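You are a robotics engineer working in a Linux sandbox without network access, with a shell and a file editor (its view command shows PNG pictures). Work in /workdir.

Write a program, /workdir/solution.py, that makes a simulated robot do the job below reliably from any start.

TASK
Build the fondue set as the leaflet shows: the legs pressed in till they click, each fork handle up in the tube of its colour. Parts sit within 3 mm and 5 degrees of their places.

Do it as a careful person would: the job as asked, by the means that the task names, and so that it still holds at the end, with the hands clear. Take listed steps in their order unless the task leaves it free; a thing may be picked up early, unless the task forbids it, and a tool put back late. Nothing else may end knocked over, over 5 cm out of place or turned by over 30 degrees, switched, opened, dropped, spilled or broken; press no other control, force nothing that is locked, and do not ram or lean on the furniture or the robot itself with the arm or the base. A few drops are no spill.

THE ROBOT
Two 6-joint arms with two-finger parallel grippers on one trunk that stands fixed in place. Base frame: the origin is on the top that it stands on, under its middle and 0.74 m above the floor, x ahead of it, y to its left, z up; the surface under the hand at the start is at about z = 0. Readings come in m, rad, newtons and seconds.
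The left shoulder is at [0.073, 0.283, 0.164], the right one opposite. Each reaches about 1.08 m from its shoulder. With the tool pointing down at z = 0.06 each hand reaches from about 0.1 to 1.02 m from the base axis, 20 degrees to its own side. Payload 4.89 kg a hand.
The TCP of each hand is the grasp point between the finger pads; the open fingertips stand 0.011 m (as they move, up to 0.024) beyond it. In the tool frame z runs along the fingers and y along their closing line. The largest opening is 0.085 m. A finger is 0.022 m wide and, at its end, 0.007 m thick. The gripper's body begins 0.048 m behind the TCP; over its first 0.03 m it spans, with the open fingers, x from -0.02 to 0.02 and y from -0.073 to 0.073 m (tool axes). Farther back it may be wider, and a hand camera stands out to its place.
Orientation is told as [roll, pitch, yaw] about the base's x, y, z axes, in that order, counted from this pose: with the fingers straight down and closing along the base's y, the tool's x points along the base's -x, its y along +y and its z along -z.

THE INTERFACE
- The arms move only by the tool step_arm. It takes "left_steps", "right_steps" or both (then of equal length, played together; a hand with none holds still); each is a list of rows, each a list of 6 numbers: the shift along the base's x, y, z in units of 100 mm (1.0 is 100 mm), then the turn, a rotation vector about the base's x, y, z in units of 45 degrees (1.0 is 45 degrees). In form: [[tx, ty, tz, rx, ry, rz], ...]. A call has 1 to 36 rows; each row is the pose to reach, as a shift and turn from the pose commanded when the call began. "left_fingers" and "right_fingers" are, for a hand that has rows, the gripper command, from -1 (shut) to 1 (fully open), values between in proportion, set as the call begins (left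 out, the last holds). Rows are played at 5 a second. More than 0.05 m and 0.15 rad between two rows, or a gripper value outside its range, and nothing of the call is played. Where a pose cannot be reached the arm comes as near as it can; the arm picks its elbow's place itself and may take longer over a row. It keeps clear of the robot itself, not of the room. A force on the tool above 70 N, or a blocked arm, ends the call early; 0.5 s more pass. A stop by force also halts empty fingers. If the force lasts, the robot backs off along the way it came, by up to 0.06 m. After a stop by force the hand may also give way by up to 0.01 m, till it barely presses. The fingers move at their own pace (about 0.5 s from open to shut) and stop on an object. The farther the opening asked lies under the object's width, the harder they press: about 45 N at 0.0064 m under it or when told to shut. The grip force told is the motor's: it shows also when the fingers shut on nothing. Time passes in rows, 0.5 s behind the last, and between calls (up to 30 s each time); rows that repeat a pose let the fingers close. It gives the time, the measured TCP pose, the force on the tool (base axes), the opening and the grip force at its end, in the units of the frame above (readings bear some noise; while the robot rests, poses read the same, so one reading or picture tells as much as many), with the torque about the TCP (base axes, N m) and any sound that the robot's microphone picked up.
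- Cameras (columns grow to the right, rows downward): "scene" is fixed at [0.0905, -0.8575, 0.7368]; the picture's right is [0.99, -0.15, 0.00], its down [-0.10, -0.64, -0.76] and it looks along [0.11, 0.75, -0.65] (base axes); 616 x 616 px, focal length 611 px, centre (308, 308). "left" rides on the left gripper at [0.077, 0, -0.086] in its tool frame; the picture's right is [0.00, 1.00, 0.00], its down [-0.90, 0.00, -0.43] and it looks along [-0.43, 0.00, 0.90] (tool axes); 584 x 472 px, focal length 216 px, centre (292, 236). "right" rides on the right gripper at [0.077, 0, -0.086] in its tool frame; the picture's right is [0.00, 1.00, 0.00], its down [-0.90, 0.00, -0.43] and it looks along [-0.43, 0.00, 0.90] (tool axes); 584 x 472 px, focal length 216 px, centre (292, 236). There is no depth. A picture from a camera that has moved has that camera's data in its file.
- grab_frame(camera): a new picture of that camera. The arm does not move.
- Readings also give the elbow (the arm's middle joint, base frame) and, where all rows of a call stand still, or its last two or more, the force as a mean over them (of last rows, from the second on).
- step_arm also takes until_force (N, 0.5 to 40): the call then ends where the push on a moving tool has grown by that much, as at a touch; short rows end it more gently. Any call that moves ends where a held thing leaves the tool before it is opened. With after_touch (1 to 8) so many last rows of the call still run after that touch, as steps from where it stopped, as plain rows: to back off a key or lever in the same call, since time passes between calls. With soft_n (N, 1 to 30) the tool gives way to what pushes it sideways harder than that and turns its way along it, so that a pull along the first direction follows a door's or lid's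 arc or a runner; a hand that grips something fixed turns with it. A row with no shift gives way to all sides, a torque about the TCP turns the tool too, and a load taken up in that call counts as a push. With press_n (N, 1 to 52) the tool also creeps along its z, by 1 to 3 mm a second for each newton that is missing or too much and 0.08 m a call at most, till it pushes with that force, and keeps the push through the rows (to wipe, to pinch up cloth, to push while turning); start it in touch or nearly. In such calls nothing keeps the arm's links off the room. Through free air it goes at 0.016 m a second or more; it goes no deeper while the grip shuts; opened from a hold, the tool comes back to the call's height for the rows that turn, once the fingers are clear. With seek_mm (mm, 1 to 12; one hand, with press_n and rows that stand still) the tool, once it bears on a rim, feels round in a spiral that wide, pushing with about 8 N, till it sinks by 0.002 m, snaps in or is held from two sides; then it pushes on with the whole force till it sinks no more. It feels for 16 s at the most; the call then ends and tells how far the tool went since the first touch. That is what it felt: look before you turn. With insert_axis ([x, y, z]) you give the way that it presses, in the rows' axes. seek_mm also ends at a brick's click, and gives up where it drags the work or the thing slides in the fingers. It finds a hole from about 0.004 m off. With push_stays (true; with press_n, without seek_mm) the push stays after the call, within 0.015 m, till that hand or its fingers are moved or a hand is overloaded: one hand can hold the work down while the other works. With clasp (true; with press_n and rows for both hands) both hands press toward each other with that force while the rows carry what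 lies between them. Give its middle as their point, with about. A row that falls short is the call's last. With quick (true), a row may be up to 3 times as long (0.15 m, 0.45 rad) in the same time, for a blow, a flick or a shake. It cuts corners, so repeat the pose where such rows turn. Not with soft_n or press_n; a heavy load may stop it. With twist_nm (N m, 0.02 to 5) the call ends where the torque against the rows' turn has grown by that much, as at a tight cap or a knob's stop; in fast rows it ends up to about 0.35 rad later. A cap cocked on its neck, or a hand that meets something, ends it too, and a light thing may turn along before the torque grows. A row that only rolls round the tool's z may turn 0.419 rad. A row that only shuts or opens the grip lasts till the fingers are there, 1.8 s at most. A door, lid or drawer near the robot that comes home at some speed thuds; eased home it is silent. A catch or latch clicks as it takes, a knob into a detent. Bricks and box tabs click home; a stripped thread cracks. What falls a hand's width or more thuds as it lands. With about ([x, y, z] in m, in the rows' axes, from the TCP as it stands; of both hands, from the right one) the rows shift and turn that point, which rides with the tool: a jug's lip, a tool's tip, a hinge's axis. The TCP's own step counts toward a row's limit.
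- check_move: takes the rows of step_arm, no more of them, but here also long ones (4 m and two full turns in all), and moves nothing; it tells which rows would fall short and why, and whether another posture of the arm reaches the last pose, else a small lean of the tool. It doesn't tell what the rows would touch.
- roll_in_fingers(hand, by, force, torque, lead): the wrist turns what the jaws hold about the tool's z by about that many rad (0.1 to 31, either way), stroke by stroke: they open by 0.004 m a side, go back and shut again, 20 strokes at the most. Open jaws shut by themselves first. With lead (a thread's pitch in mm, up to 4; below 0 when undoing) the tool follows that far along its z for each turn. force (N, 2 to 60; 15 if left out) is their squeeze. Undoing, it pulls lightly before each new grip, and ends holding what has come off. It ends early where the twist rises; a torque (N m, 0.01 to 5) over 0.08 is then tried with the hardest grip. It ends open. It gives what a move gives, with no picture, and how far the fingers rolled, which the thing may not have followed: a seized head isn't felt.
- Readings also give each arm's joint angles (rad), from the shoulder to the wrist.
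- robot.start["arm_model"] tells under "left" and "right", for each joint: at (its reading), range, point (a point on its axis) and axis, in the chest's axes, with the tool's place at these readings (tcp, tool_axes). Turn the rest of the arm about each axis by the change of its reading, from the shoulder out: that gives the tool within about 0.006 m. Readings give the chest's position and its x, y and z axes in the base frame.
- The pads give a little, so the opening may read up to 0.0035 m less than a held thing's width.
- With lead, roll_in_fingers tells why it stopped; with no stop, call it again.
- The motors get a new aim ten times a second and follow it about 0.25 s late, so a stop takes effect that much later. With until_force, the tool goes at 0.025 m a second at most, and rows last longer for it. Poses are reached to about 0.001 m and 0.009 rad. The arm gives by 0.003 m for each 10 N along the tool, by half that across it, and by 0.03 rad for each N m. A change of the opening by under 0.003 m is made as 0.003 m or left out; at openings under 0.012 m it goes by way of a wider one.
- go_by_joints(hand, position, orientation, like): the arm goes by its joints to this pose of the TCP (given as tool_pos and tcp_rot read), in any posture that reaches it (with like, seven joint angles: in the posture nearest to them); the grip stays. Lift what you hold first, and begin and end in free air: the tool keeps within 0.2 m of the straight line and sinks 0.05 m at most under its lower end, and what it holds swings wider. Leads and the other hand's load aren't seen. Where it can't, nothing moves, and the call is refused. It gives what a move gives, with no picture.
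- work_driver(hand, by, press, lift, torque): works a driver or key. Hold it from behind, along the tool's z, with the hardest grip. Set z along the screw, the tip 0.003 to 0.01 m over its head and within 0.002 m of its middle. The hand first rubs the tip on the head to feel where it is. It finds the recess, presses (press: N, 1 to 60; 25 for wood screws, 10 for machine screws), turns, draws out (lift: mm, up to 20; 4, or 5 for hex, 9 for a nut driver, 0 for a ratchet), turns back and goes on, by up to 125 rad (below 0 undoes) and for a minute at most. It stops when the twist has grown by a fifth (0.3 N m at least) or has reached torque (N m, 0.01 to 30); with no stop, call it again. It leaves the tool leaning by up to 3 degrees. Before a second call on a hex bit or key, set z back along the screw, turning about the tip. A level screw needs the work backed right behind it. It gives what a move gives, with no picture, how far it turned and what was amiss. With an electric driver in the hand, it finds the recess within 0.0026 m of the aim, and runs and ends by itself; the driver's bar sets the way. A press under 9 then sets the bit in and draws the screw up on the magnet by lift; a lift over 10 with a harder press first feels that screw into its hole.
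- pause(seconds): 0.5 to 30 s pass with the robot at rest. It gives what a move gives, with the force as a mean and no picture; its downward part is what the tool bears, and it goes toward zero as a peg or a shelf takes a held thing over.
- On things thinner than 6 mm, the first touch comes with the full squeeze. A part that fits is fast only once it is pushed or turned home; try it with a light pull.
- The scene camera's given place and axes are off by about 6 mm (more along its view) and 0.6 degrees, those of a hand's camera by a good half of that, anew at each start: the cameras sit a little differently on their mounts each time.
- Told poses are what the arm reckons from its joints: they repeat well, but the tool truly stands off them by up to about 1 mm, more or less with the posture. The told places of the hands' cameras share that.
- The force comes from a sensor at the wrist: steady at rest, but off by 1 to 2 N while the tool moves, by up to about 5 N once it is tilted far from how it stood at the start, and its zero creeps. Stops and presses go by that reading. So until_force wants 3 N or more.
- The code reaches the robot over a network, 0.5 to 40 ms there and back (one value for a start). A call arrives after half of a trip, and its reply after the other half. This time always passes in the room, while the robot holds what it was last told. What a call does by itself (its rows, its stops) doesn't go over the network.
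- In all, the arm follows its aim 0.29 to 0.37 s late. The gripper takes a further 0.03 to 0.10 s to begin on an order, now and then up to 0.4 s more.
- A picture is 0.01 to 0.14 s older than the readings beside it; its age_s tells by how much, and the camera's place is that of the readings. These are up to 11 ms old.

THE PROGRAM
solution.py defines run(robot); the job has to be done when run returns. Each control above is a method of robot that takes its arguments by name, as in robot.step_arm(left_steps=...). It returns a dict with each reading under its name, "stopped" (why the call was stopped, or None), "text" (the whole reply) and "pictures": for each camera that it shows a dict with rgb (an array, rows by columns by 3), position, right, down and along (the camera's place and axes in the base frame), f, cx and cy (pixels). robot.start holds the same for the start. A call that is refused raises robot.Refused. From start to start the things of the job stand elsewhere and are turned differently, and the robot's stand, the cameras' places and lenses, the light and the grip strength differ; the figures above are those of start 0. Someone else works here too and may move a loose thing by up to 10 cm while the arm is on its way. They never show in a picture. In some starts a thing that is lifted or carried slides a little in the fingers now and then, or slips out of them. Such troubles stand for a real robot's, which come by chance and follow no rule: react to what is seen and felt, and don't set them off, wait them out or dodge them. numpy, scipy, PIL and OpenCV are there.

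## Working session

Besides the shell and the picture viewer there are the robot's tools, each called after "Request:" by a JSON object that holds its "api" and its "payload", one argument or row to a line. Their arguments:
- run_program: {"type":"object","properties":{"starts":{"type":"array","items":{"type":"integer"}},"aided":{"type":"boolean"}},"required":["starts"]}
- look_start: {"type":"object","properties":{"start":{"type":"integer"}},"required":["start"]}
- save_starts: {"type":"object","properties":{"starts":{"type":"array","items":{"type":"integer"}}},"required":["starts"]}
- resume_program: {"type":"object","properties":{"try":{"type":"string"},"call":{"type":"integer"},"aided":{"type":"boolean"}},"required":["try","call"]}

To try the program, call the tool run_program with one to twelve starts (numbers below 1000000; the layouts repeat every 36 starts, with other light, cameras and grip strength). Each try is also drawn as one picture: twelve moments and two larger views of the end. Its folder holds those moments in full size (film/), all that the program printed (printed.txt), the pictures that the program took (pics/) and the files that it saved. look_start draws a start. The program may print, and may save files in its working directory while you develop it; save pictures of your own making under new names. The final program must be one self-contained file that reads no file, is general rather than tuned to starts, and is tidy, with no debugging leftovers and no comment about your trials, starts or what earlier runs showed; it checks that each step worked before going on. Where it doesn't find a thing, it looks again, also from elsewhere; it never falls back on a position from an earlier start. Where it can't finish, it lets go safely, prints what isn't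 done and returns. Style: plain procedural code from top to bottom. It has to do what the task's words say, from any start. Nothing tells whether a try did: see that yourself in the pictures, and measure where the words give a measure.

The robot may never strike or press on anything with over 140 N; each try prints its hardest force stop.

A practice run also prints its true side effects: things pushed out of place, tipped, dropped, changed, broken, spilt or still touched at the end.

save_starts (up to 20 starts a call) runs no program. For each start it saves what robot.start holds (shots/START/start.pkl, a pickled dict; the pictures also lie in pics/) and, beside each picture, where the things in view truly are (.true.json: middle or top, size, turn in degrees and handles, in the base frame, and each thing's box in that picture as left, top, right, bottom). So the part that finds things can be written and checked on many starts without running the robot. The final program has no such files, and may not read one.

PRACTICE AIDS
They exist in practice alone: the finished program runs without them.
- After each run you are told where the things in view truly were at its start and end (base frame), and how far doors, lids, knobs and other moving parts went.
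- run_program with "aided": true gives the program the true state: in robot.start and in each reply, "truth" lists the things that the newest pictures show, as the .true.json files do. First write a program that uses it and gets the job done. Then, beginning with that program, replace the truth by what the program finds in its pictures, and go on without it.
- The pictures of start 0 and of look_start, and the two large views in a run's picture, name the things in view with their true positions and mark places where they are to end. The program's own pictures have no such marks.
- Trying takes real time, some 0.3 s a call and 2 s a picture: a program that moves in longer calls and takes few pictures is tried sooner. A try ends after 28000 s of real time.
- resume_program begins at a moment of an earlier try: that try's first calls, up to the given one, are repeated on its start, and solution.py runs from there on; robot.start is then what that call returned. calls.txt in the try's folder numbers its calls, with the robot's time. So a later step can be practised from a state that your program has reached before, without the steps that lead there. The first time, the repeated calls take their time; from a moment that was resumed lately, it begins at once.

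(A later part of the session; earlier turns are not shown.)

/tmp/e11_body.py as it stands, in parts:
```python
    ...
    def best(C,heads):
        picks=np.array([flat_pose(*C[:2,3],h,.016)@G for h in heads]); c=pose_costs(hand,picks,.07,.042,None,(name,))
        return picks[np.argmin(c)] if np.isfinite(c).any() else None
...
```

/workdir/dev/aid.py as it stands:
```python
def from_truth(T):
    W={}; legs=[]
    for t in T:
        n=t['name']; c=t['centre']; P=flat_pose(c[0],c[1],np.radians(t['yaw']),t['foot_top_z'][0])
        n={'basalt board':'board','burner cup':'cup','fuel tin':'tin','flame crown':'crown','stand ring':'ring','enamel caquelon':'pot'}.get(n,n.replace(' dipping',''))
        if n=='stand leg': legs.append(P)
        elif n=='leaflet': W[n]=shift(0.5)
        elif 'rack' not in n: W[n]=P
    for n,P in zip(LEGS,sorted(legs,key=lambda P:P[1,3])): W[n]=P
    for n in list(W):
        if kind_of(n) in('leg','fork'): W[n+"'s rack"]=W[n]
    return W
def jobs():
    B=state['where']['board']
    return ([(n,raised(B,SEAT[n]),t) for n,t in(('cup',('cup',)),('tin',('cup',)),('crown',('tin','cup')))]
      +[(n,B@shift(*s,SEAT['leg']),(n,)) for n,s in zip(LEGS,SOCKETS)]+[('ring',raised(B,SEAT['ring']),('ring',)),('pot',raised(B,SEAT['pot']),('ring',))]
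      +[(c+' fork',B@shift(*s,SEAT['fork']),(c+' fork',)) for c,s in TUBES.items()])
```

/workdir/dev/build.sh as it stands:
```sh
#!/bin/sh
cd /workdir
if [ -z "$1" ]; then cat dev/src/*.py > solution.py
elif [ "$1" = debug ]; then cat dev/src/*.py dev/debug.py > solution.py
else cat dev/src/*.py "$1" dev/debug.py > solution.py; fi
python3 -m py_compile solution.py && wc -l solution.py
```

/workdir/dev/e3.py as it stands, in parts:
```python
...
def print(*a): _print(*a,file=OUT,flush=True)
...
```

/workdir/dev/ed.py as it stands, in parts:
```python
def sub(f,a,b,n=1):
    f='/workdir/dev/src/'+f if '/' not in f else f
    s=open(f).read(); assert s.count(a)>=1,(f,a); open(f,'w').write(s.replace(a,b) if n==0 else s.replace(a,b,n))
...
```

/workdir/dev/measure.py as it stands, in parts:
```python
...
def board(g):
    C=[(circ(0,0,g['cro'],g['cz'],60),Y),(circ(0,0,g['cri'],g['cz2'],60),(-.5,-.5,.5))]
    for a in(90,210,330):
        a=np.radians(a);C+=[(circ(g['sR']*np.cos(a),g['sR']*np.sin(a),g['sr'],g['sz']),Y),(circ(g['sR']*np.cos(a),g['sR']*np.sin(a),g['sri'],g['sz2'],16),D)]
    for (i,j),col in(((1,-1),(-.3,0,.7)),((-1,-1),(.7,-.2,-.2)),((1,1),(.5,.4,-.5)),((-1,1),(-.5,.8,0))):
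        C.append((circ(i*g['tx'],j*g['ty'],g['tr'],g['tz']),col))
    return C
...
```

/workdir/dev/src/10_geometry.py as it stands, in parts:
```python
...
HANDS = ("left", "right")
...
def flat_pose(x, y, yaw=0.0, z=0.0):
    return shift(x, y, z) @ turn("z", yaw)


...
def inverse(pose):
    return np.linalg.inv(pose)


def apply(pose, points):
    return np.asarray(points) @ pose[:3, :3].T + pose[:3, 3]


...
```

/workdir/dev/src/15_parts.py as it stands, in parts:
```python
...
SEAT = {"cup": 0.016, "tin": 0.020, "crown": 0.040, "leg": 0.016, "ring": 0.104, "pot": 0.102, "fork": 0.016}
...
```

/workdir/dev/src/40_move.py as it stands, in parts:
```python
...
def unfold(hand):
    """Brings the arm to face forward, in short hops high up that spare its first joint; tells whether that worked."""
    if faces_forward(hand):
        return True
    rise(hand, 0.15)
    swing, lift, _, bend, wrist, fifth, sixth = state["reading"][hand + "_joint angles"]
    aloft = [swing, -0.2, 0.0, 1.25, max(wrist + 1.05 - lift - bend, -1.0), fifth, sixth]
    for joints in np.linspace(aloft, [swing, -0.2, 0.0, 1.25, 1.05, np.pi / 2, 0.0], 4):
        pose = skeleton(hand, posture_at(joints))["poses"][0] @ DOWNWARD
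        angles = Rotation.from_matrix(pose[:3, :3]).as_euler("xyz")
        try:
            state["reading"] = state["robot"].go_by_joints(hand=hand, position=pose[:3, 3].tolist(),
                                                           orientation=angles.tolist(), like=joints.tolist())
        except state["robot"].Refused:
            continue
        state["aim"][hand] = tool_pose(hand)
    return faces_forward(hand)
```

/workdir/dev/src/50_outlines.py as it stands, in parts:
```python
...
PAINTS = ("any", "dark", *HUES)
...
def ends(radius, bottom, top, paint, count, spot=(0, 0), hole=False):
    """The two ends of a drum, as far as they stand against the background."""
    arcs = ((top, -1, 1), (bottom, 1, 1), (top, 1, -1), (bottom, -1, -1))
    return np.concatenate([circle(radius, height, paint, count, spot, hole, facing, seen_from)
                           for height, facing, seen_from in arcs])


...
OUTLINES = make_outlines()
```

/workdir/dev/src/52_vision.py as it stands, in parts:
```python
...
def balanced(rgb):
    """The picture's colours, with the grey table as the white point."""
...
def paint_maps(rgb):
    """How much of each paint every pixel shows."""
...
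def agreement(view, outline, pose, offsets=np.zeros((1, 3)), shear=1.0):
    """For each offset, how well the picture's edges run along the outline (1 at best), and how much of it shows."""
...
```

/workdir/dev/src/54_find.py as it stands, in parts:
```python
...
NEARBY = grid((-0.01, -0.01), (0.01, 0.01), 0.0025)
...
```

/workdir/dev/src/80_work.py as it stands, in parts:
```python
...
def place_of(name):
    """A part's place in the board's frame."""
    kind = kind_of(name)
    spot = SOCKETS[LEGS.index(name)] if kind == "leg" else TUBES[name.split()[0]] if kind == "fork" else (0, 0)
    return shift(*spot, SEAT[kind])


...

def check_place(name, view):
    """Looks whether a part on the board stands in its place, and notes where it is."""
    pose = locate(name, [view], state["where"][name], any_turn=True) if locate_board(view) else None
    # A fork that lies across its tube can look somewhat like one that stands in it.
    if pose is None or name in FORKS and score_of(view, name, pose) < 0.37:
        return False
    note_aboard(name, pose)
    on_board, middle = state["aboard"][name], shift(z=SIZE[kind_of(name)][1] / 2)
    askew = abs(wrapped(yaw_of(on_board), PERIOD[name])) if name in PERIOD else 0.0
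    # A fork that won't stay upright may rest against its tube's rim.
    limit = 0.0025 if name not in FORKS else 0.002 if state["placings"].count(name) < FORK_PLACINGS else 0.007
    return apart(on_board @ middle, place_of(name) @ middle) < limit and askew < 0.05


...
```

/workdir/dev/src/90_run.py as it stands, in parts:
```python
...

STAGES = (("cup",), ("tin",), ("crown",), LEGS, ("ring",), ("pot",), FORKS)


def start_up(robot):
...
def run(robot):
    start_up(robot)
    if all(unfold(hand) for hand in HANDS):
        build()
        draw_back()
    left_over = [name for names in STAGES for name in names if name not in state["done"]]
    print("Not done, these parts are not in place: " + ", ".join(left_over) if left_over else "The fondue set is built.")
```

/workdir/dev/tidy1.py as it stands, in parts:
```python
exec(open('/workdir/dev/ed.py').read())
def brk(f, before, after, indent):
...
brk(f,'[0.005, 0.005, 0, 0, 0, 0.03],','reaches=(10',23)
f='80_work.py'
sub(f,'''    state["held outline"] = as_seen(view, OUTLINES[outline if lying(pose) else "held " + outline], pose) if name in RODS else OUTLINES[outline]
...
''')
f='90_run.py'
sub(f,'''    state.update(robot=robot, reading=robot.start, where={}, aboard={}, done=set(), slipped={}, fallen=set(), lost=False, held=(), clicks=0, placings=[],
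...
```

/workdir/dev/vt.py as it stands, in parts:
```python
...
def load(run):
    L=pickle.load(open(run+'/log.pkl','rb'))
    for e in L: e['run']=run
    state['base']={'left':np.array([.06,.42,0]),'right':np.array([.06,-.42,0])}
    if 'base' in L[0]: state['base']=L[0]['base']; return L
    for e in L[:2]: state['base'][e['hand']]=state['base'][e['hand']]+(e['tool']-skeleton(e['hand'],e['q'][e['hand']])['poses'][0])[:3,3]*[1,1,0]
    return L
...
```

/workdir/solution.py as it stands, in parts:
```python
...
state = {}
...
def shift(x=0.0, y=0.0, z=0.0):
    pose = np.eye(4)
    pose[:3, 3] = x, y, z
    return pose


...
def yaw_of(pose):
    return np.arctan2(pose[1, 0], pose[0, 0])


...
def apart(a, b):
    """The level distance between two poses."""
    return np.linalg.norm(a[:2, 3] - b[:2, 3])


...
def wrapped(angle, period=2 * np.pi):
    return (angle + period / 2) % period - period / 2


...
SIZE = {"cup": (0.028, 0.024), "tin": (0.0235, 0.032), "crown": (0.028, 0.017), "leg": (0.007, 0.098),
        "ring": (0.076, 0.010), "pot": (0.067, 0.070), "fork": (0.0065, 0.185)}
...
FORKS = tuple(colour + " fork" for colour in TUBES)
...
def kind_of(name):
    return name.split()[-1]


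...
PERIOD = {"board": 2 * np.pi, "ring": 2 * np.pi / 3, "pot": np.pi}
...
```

```bash
cd /workdir; cat > dev/tidy2.py <<'EOF'
exec(open('/workdir/dev/ed.py').read())
f='80_work.py'
sub(f,'''def check_place(name, view):''','''def offset_of(name):
    """How far the middle of a part on the board is from where it belongs."""
    middle = shift(z=SIZE[kind_of(name)][1] / 2)
    return apart(state["aboard"][name] @ middle, place_of(name) @ middle)


def check_place(name, view):''')
sub(f,'''    on_board, middle = state["aboard"][name], shift(z=SIZE[kind_of(name)][1] / 2)
    askew = abs(wrapped(yaw_of(on_board), PERIOD[name])) if name in PERIOD else 0.0
    # A fork that won't stay upright may rest against its tube's rim.
''','''    askew = abs(wrapped(yaw_of(state["aboard"][name]), PERIOD[name])) if name in PERIOD else 0.0
    # A fork that won't stay upright is left resting against its tube's rim in the end.
''')
sub(f,'return apart(on_board @ middle, place_of(name) @ middle) < limit','return offset_of(name) < limit')
f='90_run.py'
sub(f,'''    left_over = [name for names in STAGES for name in names if name not in state["done"]]
    print("Not done, these parts are not in place: " + ", ".join(left_over) if left_over else "The fondue set is built.")
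''','''    left_over = [name for names in STAGES for name in names if name not in state["done"] or offset_of(name) > TOLERANCE]
    if left_over:
        print("Not done; these parts are not in place: " + ", ".join(left_over))
    else:
        print("The fondue set is built.")
''')
sub(f,'''("pot",), FORKS)
''','''("pot",), FORKS)
TOLERANCE = 0.003
''')
EOF
python3 dev/tidy2.py; awk 'length>120 {print FILENAME":"FNR": "$0}' dev/src/*.py; sh dev/build.sh
cat > dev/lint.py <<'EOF'
import ast,builtins,symtable,sys
src=open('/workdir/solution.py').read(); tree=ast.parse(src); top=symtable.symtable(src,'s','exec')
G={s.get_name() for s in top.get_symbols() if s.is_assigned() or s.is_imported() or s.is_namespace()}
F={n.name for n in tree.body if isinstance(n,ast.FunctionDef)}
used={n.id for n in ast.walk(tree) if isinstance(n,ast.Name) and isinstance(n.ctx,ast.Load)}
print('unused globals',G-used)
def walk(t,path):
    for s in t.get_symbols():
        n=s.get_name()
        if t is not top and s.is_global() and n not in G and not hasattr(builtins,n): print('UNDEFINED',path,n)
        if t is not top and s.is_local() and (n in G or hasattr(builtins,n)): print('shadow',path,n)
    for c in t.get_children(): walk(c,path+'.'+c.get_name())
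walk(top,'')
for f in tree.body:
    if isinstance(f,ast.FunctionDef):
        st={n.id for n in ast.walk(f) if isinstance(n,ast.Name) and isinstance(n.ctx,ast.Store)}|{a.arg for a in f.args.args}
        ld={n.id for n in ast.walk(f) if isinstance(n,ast.Name) and isinstance(n.ctx,ast.Load)}
        if st-ld-{'_'}: print('unused local',f.name,st-ld-{'_'})
EOF
python3 dev/lint.py; sed -n 1,60p dev/vt.py
```

```text
1805 solution.py
unused globals {'run'}
shadow .grid.genexpr k
shadow .blocks_of kind
shadow .balls_of kind
shadow .plan_trip k
shadow .straight k
shadow .follow.genexpr k
shadow .robot_shapes k
shadow .make_view k
shadow .project k
shadow .project.genexpr k
shadow .edge_errors k
shadow .variants_of kind
shadow .refine kind
shadow .settle_fallen kind
shadow .find_part kind
shadow .is_possible kind
shadow .find_fallen kind
shadow .locate kind
shadow .tool_on kind
shadow .grasps_on kind
shadow .side_grasps kind
shadow .tumbled_grasps kind
shadow .same_looking kind
shadow .same_looking k
shadow .best_release kind
shadow .best_release k
shadow .choose_grasp kind
shadow .choose_grasp k
shadow .resting_pose kind
shadow .choose_stopover kind
shadow .choose_stopover k
shadow .trace_fallen least
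shadow .place_of kind
shadow .grip kind
shadow .lift_out kind
shadow .put kind
import glob,pickle,sys,time,os
src=''.join(open(f).read() for f in sorted(glob.glob('/workdir/dev/src/[1-6]*.py')))
exec(src); exec(open('/workdir/dev/aid.py').read())
np.set_printoptions(precision=2,suppress=True,linewidth=200)
def load(run):
    L=pickle.load(open(run+'/log.pkl','rb'))
    for e in L: e['run']=run
    state['base']={'left':np.array([.06,.42,0]),'right':np.array([.06,-.42,0])}
    if 'base' in L[0]: state['base']=L[0]['base']; return L
    for e in L[:2]: state['base'][e['hand']]=state['base'][e['hand']]+(e['tool']-skeleton(e['hand'],e['q'][e['hand']])['poses'][0])[:3,3]*[1,1,0]
    return L
def view_of(e):
    p=dict(e['pic']); p['rgb']=cv2.imread(e['run']+'/'+e['file'])[:,:,::-1]; v=make_view(e['hand'],p,e['tool'],e['gap'],e['q']); v['rgb']=p['rgb']; return v
RUNS=sorted(glob.glob('/workdir/runs/00[56]_*'))
def calibrate_run(run,force=False):
    f=run+'/mount.pkl'
    if os.path.exists(f) and not force: state['mount']=pickle.load(open(f,'rb')); return
    L=load(run); state['mount']={h:np.eye(4) for h in HANDS}; B=from_truth(L[0]['truth']+L[1]['truth']+L[4]['truth'])['board']
    for h in HANDS:
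        V=[view_of(e) for e in L if e['tag']=='calib' and e['hand']==h]
        if not V: continue
        P=fit(V,OUTLINES['board'],B,[.005,.005,0,0,0,.03],reaches=(8,6,4,3,2,1.5,1.5),mount_slack=.003)
        m=state['mount'][h]
        print(run[-8:],h,len(V),'board',(P-B)[:2,3]*1000,round(np.degrees(wrapped(yaw_of(P)-yaw_of(B))),2),'mount',m[:3,3]*1000,np.degrees(Rotation.from_matrix(m[:3,:3]).as_rotvec()),np.array([agreement(v,OUTLINES['board'],P)[0][0] for v in V]))
    pickle.dump(state['mount'],open(f,'wb'))
def overlay(v,items,box=None,z=3,mask=False):
    im=np.ascontiguousarray(v['rgb'][:,:,::-1]).copy()
    if mask: M=v['sight']<9; im[M]=im[M]//2+np.array([0,70,0],np.uint8)
    im=cv2.resize(im,None,fx=z,fy=z,interpolation=cv2.INTER_CUBIC); pts=[]
    for o,P in items:
        _,_,px,_,sh=project(v,o,P); pts+=list(px[:,sh].T)
        for q in px[:,sh].T: cv2.circle(im,tuple(int(x) for x in np.round((q+.5)*z-.5)),1,(255,0,255),-1)
    if box:
        c=(np.min(pts,0)+np.max(pts,0))/2*z if pts else np.array([292,236])*z
        return cv2.getRectSubPix(im,box,(float(c[0]),float(c[1])))
    return im
def sheet(T,cols):
    T=list(T)
    while len(T)%cols: T.append(T[0]*0)
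    cv2.imwrite('/tmp/f.jpg',np.vstack([np.hstack(T[i:i+cols]) for i in range(0,len(T),cols)]),[1,90])
def stats(items,groups,reach=2.5):
    """items: (view,pose,mount); groups: name->rows"""
    for n,rows in groups.items():
        rows=rows.astype(np.float32); E=[];J=[];A=[];N=0
        for v,P,m in items:
            state['mount']=m
            pts,nr,er,st,_=edge_errors(v,rows,P,reach); sh=project(v,rows,P)[4].sum(); N+=sh
            loc=nr@(inverse(P)@camera_of(v))[:3,:3].T
            if len(er): E+=list(er); J+=list(np.c_[np.linalg.norm(loc[:,:2],axis=1),loc[:,2]]/1000)
            if sh>3: A.append(agreement(v,rows,P)[0][0])
        E=np.array(E);J=np.array(J)
        if len(E)>5:
            r=least_squares(lambda x:np.r_[E-J@x,.3*x[1]],[0,0],loss='cauchy',f_scale=.4)
            print(f"{n:20s} n={N:5d} fnd={len(E)/N:.2f} bias={np.median(E):5.2f}px dr={r.x[0]:5.2f} dz={r.x[1]:5.2f} mad={np.median(abs(r.fun)):.2f} agree={np.mean(A):.2f} p10={np.percentile(A,10):.2f}")
def true_pose(e,name,near=None):
    W=from_truth(e['truth']); k=kind_of(name)
    C=[P for n,P in W.items() if n==name or k=='leg' and kind_of(n)=='leg']
    return min(C,key=lambda P:apart(P,e['tool'])) if C else None
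def triples(kind):
    for r in RUNS:
```

```bash
cd /workdir; sed -i '1a from scipy.optimize import least_squares' dev/vt.py; cat > dev/diff_test.py <<'EOF'
import glob,pickle,numpy as np,cv2,copy
def mod(d):
    g={}; exec(''.join(open(f).read() for f in sorted(glob.glob(d+'/*.py'))),g); return g
A,B=mod('/workdir/dev/src_pre_tidy'),mod('/workdir/dev/src')
assert set(A['OUTLINES'])==set(B['OUTLINES'])
for k in A['OUTLINES']: assert np.array_equal(A['OUTLINES'][k],B['OUTLINES'][k]),k
run=sorted(glob.glob('/workdir/runs/031_start152*'))[0]; L=pickle.load(open(run+'/log.pkl','rb'))
def flat(x):
    if x is None: return [np.nan]
    if isinstance(x,dict): return sum((flat(v) for k,v in sorted(x.items())),[])
    if isinstance(x,(list,tuple)): return sum((flat(v) for v in x),[])
    if isinstance(x,str): return [hash(x)%1000]
    return list(np.ravel(x).astype(float))
def test(g):
    st=g['state']; out=[]
    st.update(where={},aboard={},done=set(),slipped={},fallen=set(),lost=False,held=(),tried={n:[] for n in g['PARTS']},missed={n:[] for n in g['PARTS']},mount={h:np.eye(4) for h in g['HANDS']},calibrated=set(g['HANDS']),base=L[0]['base'])
    def view(e):
        p=dict(e['pic']); p['rgb']=cv2.imread(run+'/'+e['file'])[:,:,::-1]; return g['make_view'](e['hand'],p,e['tool'],e['gap'],e['q'])
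    V=[view(e) for e in L[:6]]
    st['aim']={h:g['skeleton'](h,L[5]['q'][h])['poses'][0] for h in g['HANDS']}
    out.append(g['find_things'](V)); out.append(dict(st['where'])); out.append(g['find_things'](V))
    for n in ('cup','pot','ring','red fork','first leg'):
        if n in st['where']: out.append(g['choose_grasp'](n,g['target_of'](n))); out.append(g['locate'](n,V[2:3],st['where'][n],any_turn=True))
    st['slipped']={'tin':st['aim']['left'],'fork':st['aim']['left']}
    out.append(g['find_fallen']('tin',V[:2])); out.append(g['find_fallen']('red fork',V[:1]))
    st['where']['tin']=g['shift'](.3,.0)@g['resting_pose']('tin',2); st['fallen'].add('tin'); out.append(g['choose_stopover']('tin'))
    for e in L[6::4]:
        st.update(where=dict(e['where']),aboard=dict(e['aboard']),mount=dict(e['mount']),fallen=set(e['fallen'])); v=view(e)
        out.append(g['locate_board'](v)); out.append(st['where']['board'])
        for n in list(st['where']):
            if n in g['PARTS'] and g['apart'](st['where'][n],e['tool'])<.07:
                out.append(g['locate'](n,[v],st['where'][n],any_turn=True))
                st['held outline']=g['OUTLINES'][g['full_outline'](n,st['where'][n])]; out.append(g['held_pose'](n,v,e['tool'],g['inverse'](e['tool'])@g['shift'](.002)@st['where'][n]))
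    return np.array(flat(out))
a,b=test(A),test(B); print(a.shape,b.shape,np.nanmax(abs(a-b)),(np.isnan(a)==np.isnan(b)).all())
EOF
OPENBLAS_NUM_THREADS=1 python3 dev/diff_test.py
```

```text
(5711,) (5711,) 0.0 True
```

```bash
cd /workdir; sh dev/build.sh; cp solution.py dev/solution_v7_tidy.py
```

```text
1805 solution.py
```

Request:
{"api": "run_program", "payload": {
  "starts": [20,21,22,23],
  "aided": false
}}

```text
start 20: the program ran to its end; ended at 817 s after 472 calls; force stops 0; side effects: none; picture: runs/032_start20/film.png
truly, at the start (base frame, m): basalt board middle [0.228, -0.01, 0.036], turned -4.0 degrees; burner cup middle [0.425, 0.039, 0.012], turned -44.0 degrees; fuel tin middle [0.235, -0.211, 0.016], turned 176.0 degrees; flame crown middle [0.147, -0.252, 0.009], turned 51.0 degrees; stand ring middle [0.358, 0.204, 0.005], turned 13.0 degrees; enamel caquelon middle [0.407, -0.226, 0.035], turned 166.0 degrees; green dipping fork middle [0.401, 0.37, 0.101], turned -59.0 degrees; blue dipping fork middle [0.448, 0.398, 0.101], turned -59.0 degrees; yellow dipping fork middle [0.495, 0.427, 0.101], turned -59.0 degrees; red dipping fork middle [0.542, 0.455, 0.101], turned -59.0 degrees; stand leg middle [0.201, 0.354, 0.057], turned 68.0 degrees; stand leg middle [0.18, 0.303, 0.057], turned 68.0 degrees; stand leg middle [0.16, 0.252, 0.057], turned 68.0 degrees; leaflet middle [0.651, 0.07, 0.133], turned -91.0 degrees; leg rack middle [0.18, 0.303, 0.016], turned -112.0 degrees
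truly, at the end (base frame, m): basalt board middle [0.206, -0.074, 0.036], turned -6.0 degrees; stand ring middle [0.205, -0.074, 0.109], turned -5.0 degrees; enamel caquelon middle [0.206, -0.075, 0.137], turned 175.0 degrees; green dipping fork middle [0.109, 0.007, 0.109], turned -49.0 degrees; blue dipping fork middle [0.303, -0.156, 0.109], turned -94.0 degrees; yellow dipping fork middle [0.318, -0.014, 0.109], turned -80.0 degrees; red dipping fork middle [0.093, -0.136, 0.109], turned -96.0 degrees; stand leg middle [0.146, -0.102, 0.065], turned 2.0 degrees; stand leg middle [0.259, -0.113, 0.065], turned 31.0 degrees
The fondue set is built.

start 21: the program ran to its end; ended at 762 s after 433 calls; force stops 0; side effects: none; picture: runs/032_start21/film.png
truly, at the start (base frame, m): basalt board middle [0.389, -0.097, 0.036], turned -177.0 degrees; burner cup middle [0.194, -0.194, 0.012], turned 75.0 degrees; fuel tin middle [0.246, -0.339, 0.016], turned -168.0 degrees; flame crown middle [0.203, -0.438, 0.009], turned -148.0 degrees; stand ring middle [0.428, 0.16, 0.005], turned 16.0 degrees; enamel caquelon middle [0.419, -0.362, 0.035], turned 153.0 degrees; green dipping fork middle [0.293, 0.356, 0.101], turned -67.0 degrees; blue dipping fork middle [0.344, 0.378, 0.101], turned -67.0 degrees; yellow dipping fork middle [0.394, 0.399, 0.101], turned -67.0 degrees; red dipping fork middle [0.445, 0.421, 0.101], turned -67.0 degrees; stand leg middle [0.272, 0.213, 0.057], turned 51.0 degrees; stand leg middle [0.237, 0.17, 0.057], turned 51.0 degrees; stand leg middle [0.203, 0.127, 0.057], turned 51.0 degrees; leaflet middle [0.651, -0.08, 0.133], turned -91.0 degrees; fork rack middle [0.369, 0.388, 0.016], turned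 23.0 degrees
truly, at the end (base frame, m): basalt board middle [0.389, -0.097, 0.036], turned -177.0 degrees; stand ring middle [0.389, -0.097, 0.109], turned -57.0 degrees; enamel caquelon middle [0.39, -0.096, 0.137], turned -177.0 degrees; green dipping fork middle [0.497, -0.163, 0.109], turned -121.0 degrees; blue dipping fork middle [0.279, -0.031, 0.109], turned -124.0 degrees; yellow dipping fork middle [0.288, -0.177, 0.109], turned -137.0 degrees; red dipping fork middle [0.489, -0.019, 0.109], turned -109.0 degrees; stand leg middle [0.33, -0.067, 0.065], turned 24.0 degrees; stand leg middle [0.393, -0.163, 0.065], turned 8.0 degrees; fork rack middle [0.369, 0.387, 0.016], turned 23.0 degrees
The fondue set is built.

start 22: the program ran to its end; ended at 980 s after 568 calls; force stops 0; side effects: none; picture: runs/032_start22/film.png
truly, at the start (base frame, m): basalt board middle [0.368, -0.002, 0.036], turned -87.0 degrees; burner cup middle [0.142, -0.057, 0.012], turned -76.0 degrees; fuel tin middle [0.13, -0.283, 0.016], turned 36.0 degrees; flame crown middle [0.234, -0.257, 0.009], turned 125.0 degrees; stand ring middle [0.409, 0.284, 0.005], turned -77.0 degrees; enamel caquelon middle [0.397, -0.235, 0.035], turned -90.0 degrees; green dipping fork middle [0.279, 0.47, 0.101], turned -93.0 degrees; blue dipping fork middle [0.333, 0.467, 0.101], turned -93.0 degrees; yellow dipping fork middle [0.388, 0.464, 0.101], turned -93.0 degrees; red dipping fork middle [0.443, 0.461, 0.101], turned -93.0 degrees; stand leg middle [0.201, 0.195, 0.057], turned 58.0 degrees; stand leg middle [0.172, 0.148, 0.057], turned 58.0 degrees; stand leg middle [0.143, 0.102, 0.057], turned 58.0 degrees; leaflet middle [0.633, -0.041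, 0.133], turned -93.0 degrees; red tape gun middle [0.329, 1.114, 0.029], turned 10.0 degrees
truly, at the end (base frame, m): basalt board middle [0.368, -0.002, 0.036], turned -87.0 degrees; stand ring middle [0.368, -0.002, 0.109], turned -87.0 degrees; enamel caquelon middle [0.369, -0.001, 0.137], turned -87.0 degrees; green dipping fork middle [0.434, 0.106, 0.109], turned -165.0 degrees; blue dipping fork middle [0.3, -0.111, 0.109], turned 102.0 degrees; yellow dipping fork middle [0.445, -0.103, 0.109], turned -165.0 degrees; red dipping fork middle [0.29, 0.099, 0.109], turned -166.0 degrees; stand leg middle [0.332, 0.053, 0.065], turned 46.0 degrees; stand leg middle [0.337, -0.061, 0.065], turned 60.0 degrees; fork rack middle [0.361, 0.465, 0.016], turned -3.0 degrees
The fondue set is built.

start 23: the program ran to its end; ended at 781 s after 455 calls; force stops 0; side effects: none; picture: runs/032_start23/film.png
truly, at the start (base frame, m): basalt board middle [0.383, 0.059, 0.036], turned -79.0 degrees; burner cup middle [0.07, -0.13, 0.012], turned 44.0 degrees; fuel tin middle [0.146, -0.002, 0.016], turned -2.0 degrees; flame crown middle [0.221, -0.329, 0.009], turned 162.0 degrees; stand ring middle [0.396, 0.315, 0.005], turned 178.0 degrees; enamel caquelon middle [0.403, -0.206, 0.035], turned -144.0 degrees; green dipping fork middle [0.209, 0.47, 0.101], turned -61.0 degrees; blue dipping fork middle [0.257, 0.496, 0.101], turned -61.0 degrees; yellow dipping fork middle [0.305, 0.522, 0.101], turned -61.0 degrees; red dipping fork middle [0.354, 0.549, 0.101], turned -61.0 degrees; stand leg middle [0.194, 0.26, 0.057], turned 94.0 degrees; stand leg middle [0.198, 0.205, 0.057], turned 94.0 degrees; stand leg middle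 [0.202, 0.15, 0.057], turned 94.0 degrees; leaflet middle [0.643, 0.113, 0.133], turned -86.0 degrees; fork rack middle [0.281, 0.509, 0.016], turned 29.0 degrees
truly, at the end (base frame, m): basalt board middle [0.383, 0.059, 0.036], turned -79.0 degrees; burner cup middle [0.383, 0.058, 0.028], turned 25.0 degrees; flame crown middle [0.383, 0.059, 0.049], turned -158.0 degrees; stand ring middle [0.383, 0.058, 0.109], turned 161.0 degrees; enamel caquelon middle [0.383, 0.058, 0.137], turned -80.0 degrees; green dipping fork middle [0.434, 0.175, 0.109], turned -111.0 degrees; blue dipping fork middle [0.332, -0.058, 0.109], turned -155.0 degrees; yellow dipping fork middle [0.473, -0.031, 0.109], turned -140.0 degrees; red dipping fork middle [0.293, 0.148, 0.109], turned -139.0 degrees; stand leg middle [0.448, 0.071, 0.065], turned 59.0 degrees; stand leg middle [0.361, -0.004, 0.065], turned 75.0 degrees; leg rack middle [0.198, 0.205, 0.016], turned -86.0 degrees
The fondue set is built.
```

```bash
cd /workdir; ls runs/032_start20; ls runs/032_start20/film | head -20; ls runs/032_start20/pics | tail -4; cat runs/032_start20/printed.txt; head -5 runs/032_start20/calls.txt; python3 -c "
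from PIL import Image; print(Image.open('runs/032_start20/film.png').size)"
```

```text
calls.txt
film
film.png
pics
printed.txt
solution.py
00_0s.png
01_46s.png
02_84s.png
03_119s.png
04_155s.png
05_199s.png
06_265s.png
07_336s.png
08_416s.png
09_513s.png
10_675s.png
11_817s.png
515_right.json
515_right.png
517_right.json
517_right.png
The fondue set is built.
1 1.9 s step_arm
2 4.6 s step_arm
3 8.5 s step_arm
4 8.6 s grab_frame
5 12.8 s step_arm
(1280, 1000)
```

View /workdir/runs/032_start20/film.png

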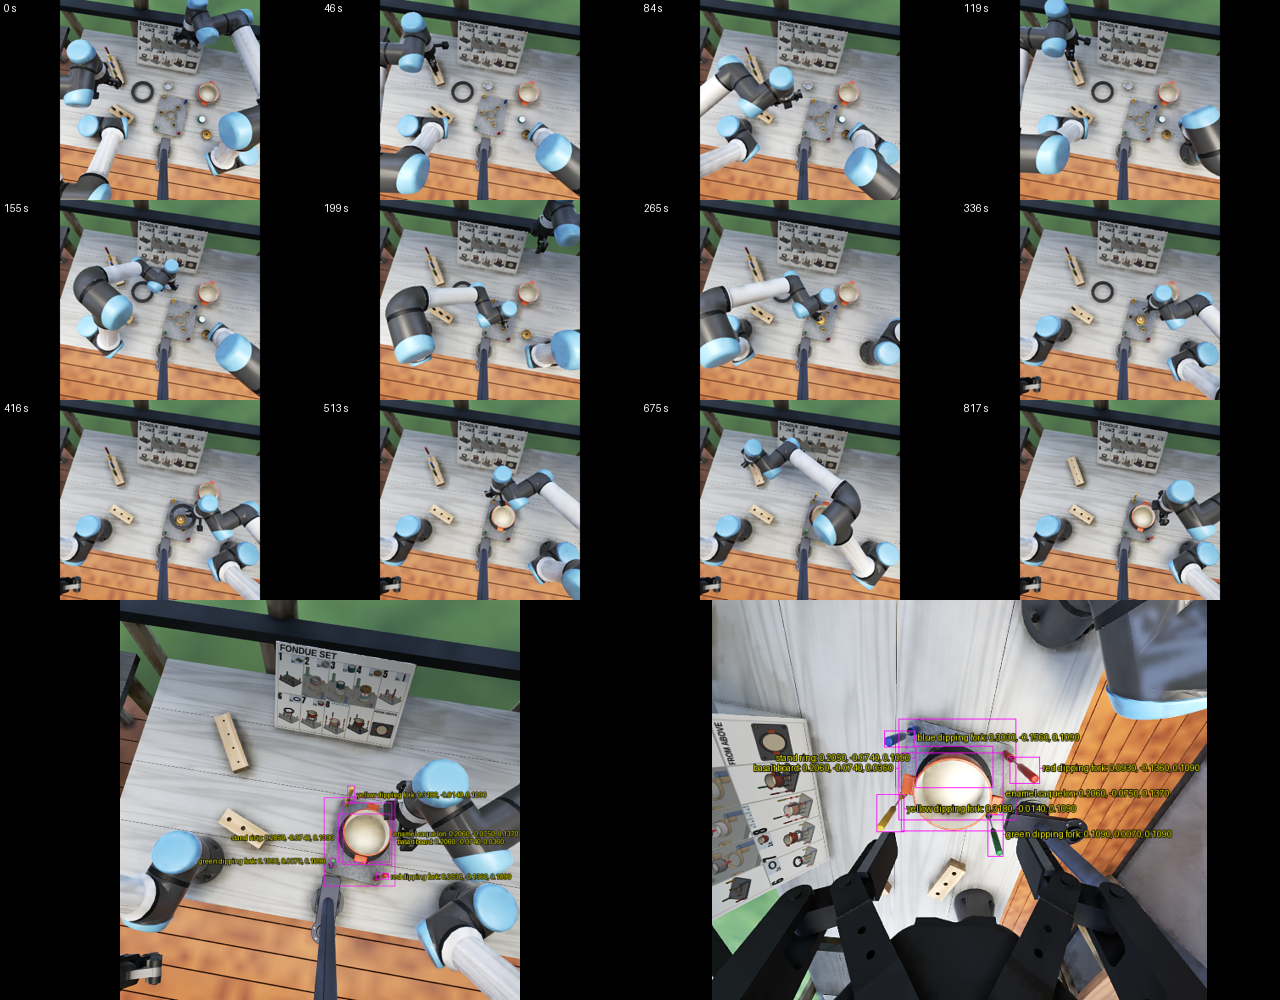

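```bash
cd /workdir; cat runs/032_start20/pics/517_right.json; ls runs/032_start20/pics | wc -l; cat > dev/ends.txt <<'EOF'
# start | board x y yaw | ring x y z yaw | pot x y z yaw | green blue yellow red (x y, z all given last) | legs x y z ...
20 | 206 -74 -6 | 205 -74 109 -5 | 206 -75 137 175 | 109 7 303 -156 318 -14 93 -136 109 | 146 -102 65 259 -113 65
21 | 389 -97 -177 | 389 -97 109 -57 | 390 -96 137 -177 | 497 -163 279 -31 288 -177 489 -19 109 | 330 -67 65 393 -163 65
22 | 368 -2 -87 | 368 -2 109 -87 | 369 -1 137 -87 | 434 106 300 -111 445 -103 290 99 109 | 332 53 65 337 -61 65
23 | 383 59 -79 | 383 58 109 161 | 383 58 137 -80 | 434 175 332 -58 473 -31 293 148 109 | 448 71 65 361 -4 65
EOF
cat > dev/ends.py <<'EOF'
import numpy as np,sys
T=np.array([(-105,72),(105,-72),(105,72),(-105,-72)]); S=66*np.array([[np.cos(a),np.sin(a)] for a in np.radians([90,210,330])])
def rows():
    for l in open('/workdir/dev/ends.txt'):
        if l[0]!='#' and l.strip(): yield [np.array(p.split(),float) for p in l.split('|')]
def R(a): a=np.radians(a); return np.array([[np.cos(a),-np.sin(a)],[np.sin(a),np.cos(a)]])
if __name__=='__main__':
  for s,b,r,p,f,g in rows():
    if sys.argv[1:] and str(int(s[0])) not in sys.argv[1:]: continue
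    F=f[:8].reshape(4,2); ok=np.isfinite(F[:,0])
    # the board's turn is printed to whole degrees: take the turn within that rounding that suits the tubes
    y=min(b[2]+np.arange(-.5,.51,.05),key=lambda y:np.nansum(((F-b[:2])@R(y)-T)**2))
    loc=lambda q:(q-b[:2])@R(y); n=np.linalg.norm; w=lambda a,P:(a+P/2)%P-P/2
    print(int(s[0]),'ring %.1f mm %+.0f deg z%d'%(n(loc(r[:2])),w(r[3]-y,120),r[2]),'| pot %.1f mm %+.0f deg z%d'%(n(loc(p[:2])),w(p[3]-y,180),p[2]),'| forks',np.round(n(loc(F)-T,axis=1),1),'z',f[8:],'| legs',[(round(float(n(loc(q[:2])-S,axis=1).min()),1),int(q[2])) for q in g.reshape(-1,3)])
EOF
python3 dev/ends.py
cat > dev/burner.py <<'EOF'
# crops of the program's own pictures: the last ones that show cup, tin and crown on the board
import sys,json,glob
exec(''.join(open(f).read() for f in sorted(glob.glob('/workdir/dev/src/[1-5]*.py'))))
sys.path.insert(0,'/workdir/dev'); from ends import rows
state['mount']={h:np.eye(4) for h in HANDS}; out=[]
B={int(r[0][0]):r[1] for r in rows()}
for s in sys.argv[1:]:
    run=sorted(glob.glob(f'/workdir/runs/*_start{s}'))[-1]; b=B[int(s)]; board=flat_pose(b[0]/1000,b[1]/1000,np.radians(b[2])); best={}
    for j in sorted(glob.glob(run+'/pics/*_[lr]*.json')):
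        p=json.load(open(j)); C=shift(*p['position']); C[:3,:3]=np.transpose([p['right'],p['down'],p['along']])
        if apart(C,board)>.2 or C[2,3]>.36: continue
        rgb=cv2.imread(j[:-4]+'png')[:,:,::-1]; v={'hand':'left','told':C,'focal':float(p['f']),'centre':np.float32([p['cx'],p['cy']])-.5,'maps':paint_maps(balanced(rgb)),'sight':np.full(rgb.shape[:2],np.inf,np.float32)}
        sm=[cv2.GaussianBlur(l,(0,0),.8) for l in v['maps']]; sl=np.array([[cv2.Sobel(l,-1,k,1-k)/8 for l in sm] for k in (1,0)]).reshape(2,-1); v['slopes']=sl/np.sqrt((sl**2).sum(0)+.025**2)
        for key,n,thr in (('cup','cup',.33),('tin','tin',.27),('crown','crown',.27),('ring','ring',.36)):
            if agreement(v,OUTLINES[n],board@shift(z=SEAT[n]),NEARBY*.6)[0].max()>thr and (key!='ring' or 'crown' in best):
                q=apply(inverse(C),apply(board,[0,0,SEAT[n]*.6+.015])); px=q[:2]/q[2]*p['f']+[p['cx'],p['cy']]; w=int((.2 if n=='ring' else .11)*p['f']/q[2])
                if key=='ring' and np.count_nonzero(v['maps'][PAINTS.index('orange')][max(int(px[1])-w//2,0):int(px[1])+w//2,max(int(px[0])-w//2,0):int(px[0])+w//2]>.2)>w*w*.02: continue
                if key=='cup' and 'tin' in best or key=='tin' and 'crown' in best: continue
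                im=cv2.resize(cv2.getRectSubPix(np.ascontiguousarray(rgb[:,:,::-1]),(w,w),tuple(map(float,px))),(160,160),interpolation=cv2.INTER_CUBIC)
                cv2.putText(im,f"{s} {key} {j.split('/')[-1][:3]}",(2,12),0,.42,(255,0,255),1); best[key]=im
    out.append(np.hstack([best.get(k,np.zeros((160,160,3),np.uint8)) for k in ('cup','tin','crown','ring')]))
if len(out)%2: out.append(out[0]*0)
cv2.imwrite('/tmp/f.jpg',np.vstack([np.hstack(out[i:i+2]) for i in range(0,len(out),2)]),[1,90])
EOF
OPENBLAS_NUM_THREADS=1 python3 dev/burner.py 20 21 22 23
```

```text
{"position": [0.1243, -0.2039, 0.3431], "right": [-0.9068, -0.4216, 0.001], "down": [-0.3801, 0.8186, 0.4306], "along": [-0.1823, 0.3901, -0.9025], "f": 216.1, "cx": 292.0, "cy": 236.0, "age_s": 0.08}324
20 ring 1.0 mm +1 deg z109 | pot 1.0 mm +1 deg z137 | forks [1.3 0.3 1.1 1.6] z [109.] | legs [(1.0, 65), (0.7, 65)]
21 ring 0.0 mm -0 deg z109 | pot 1.4 mm -0 deg z137 | forks [1.3 1.  1.8 0.5] z [109.] | legs [(0.6, 65), (0.1, 65)]
22 ring 0.0 mm +0 deg z109 | pot 1.4 mm +0 deg z137 | forks [0.8 1.5 0.3 0.8] z [109.] | legs [(0.4, 65), (1.0, 65)]
23 ring 1.0 mm +0 deg z109 | pot 1.0 mm -1 deg z137 | forks [0.6 0.4 0.4 0.8] z [109.] | legs [(0.3, 65), (0.7, 65)]
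```

View /tmp/f.jpg

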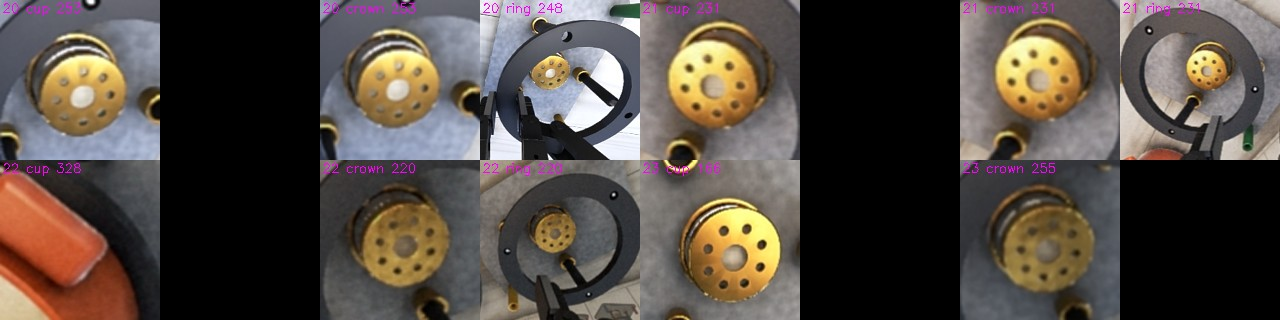

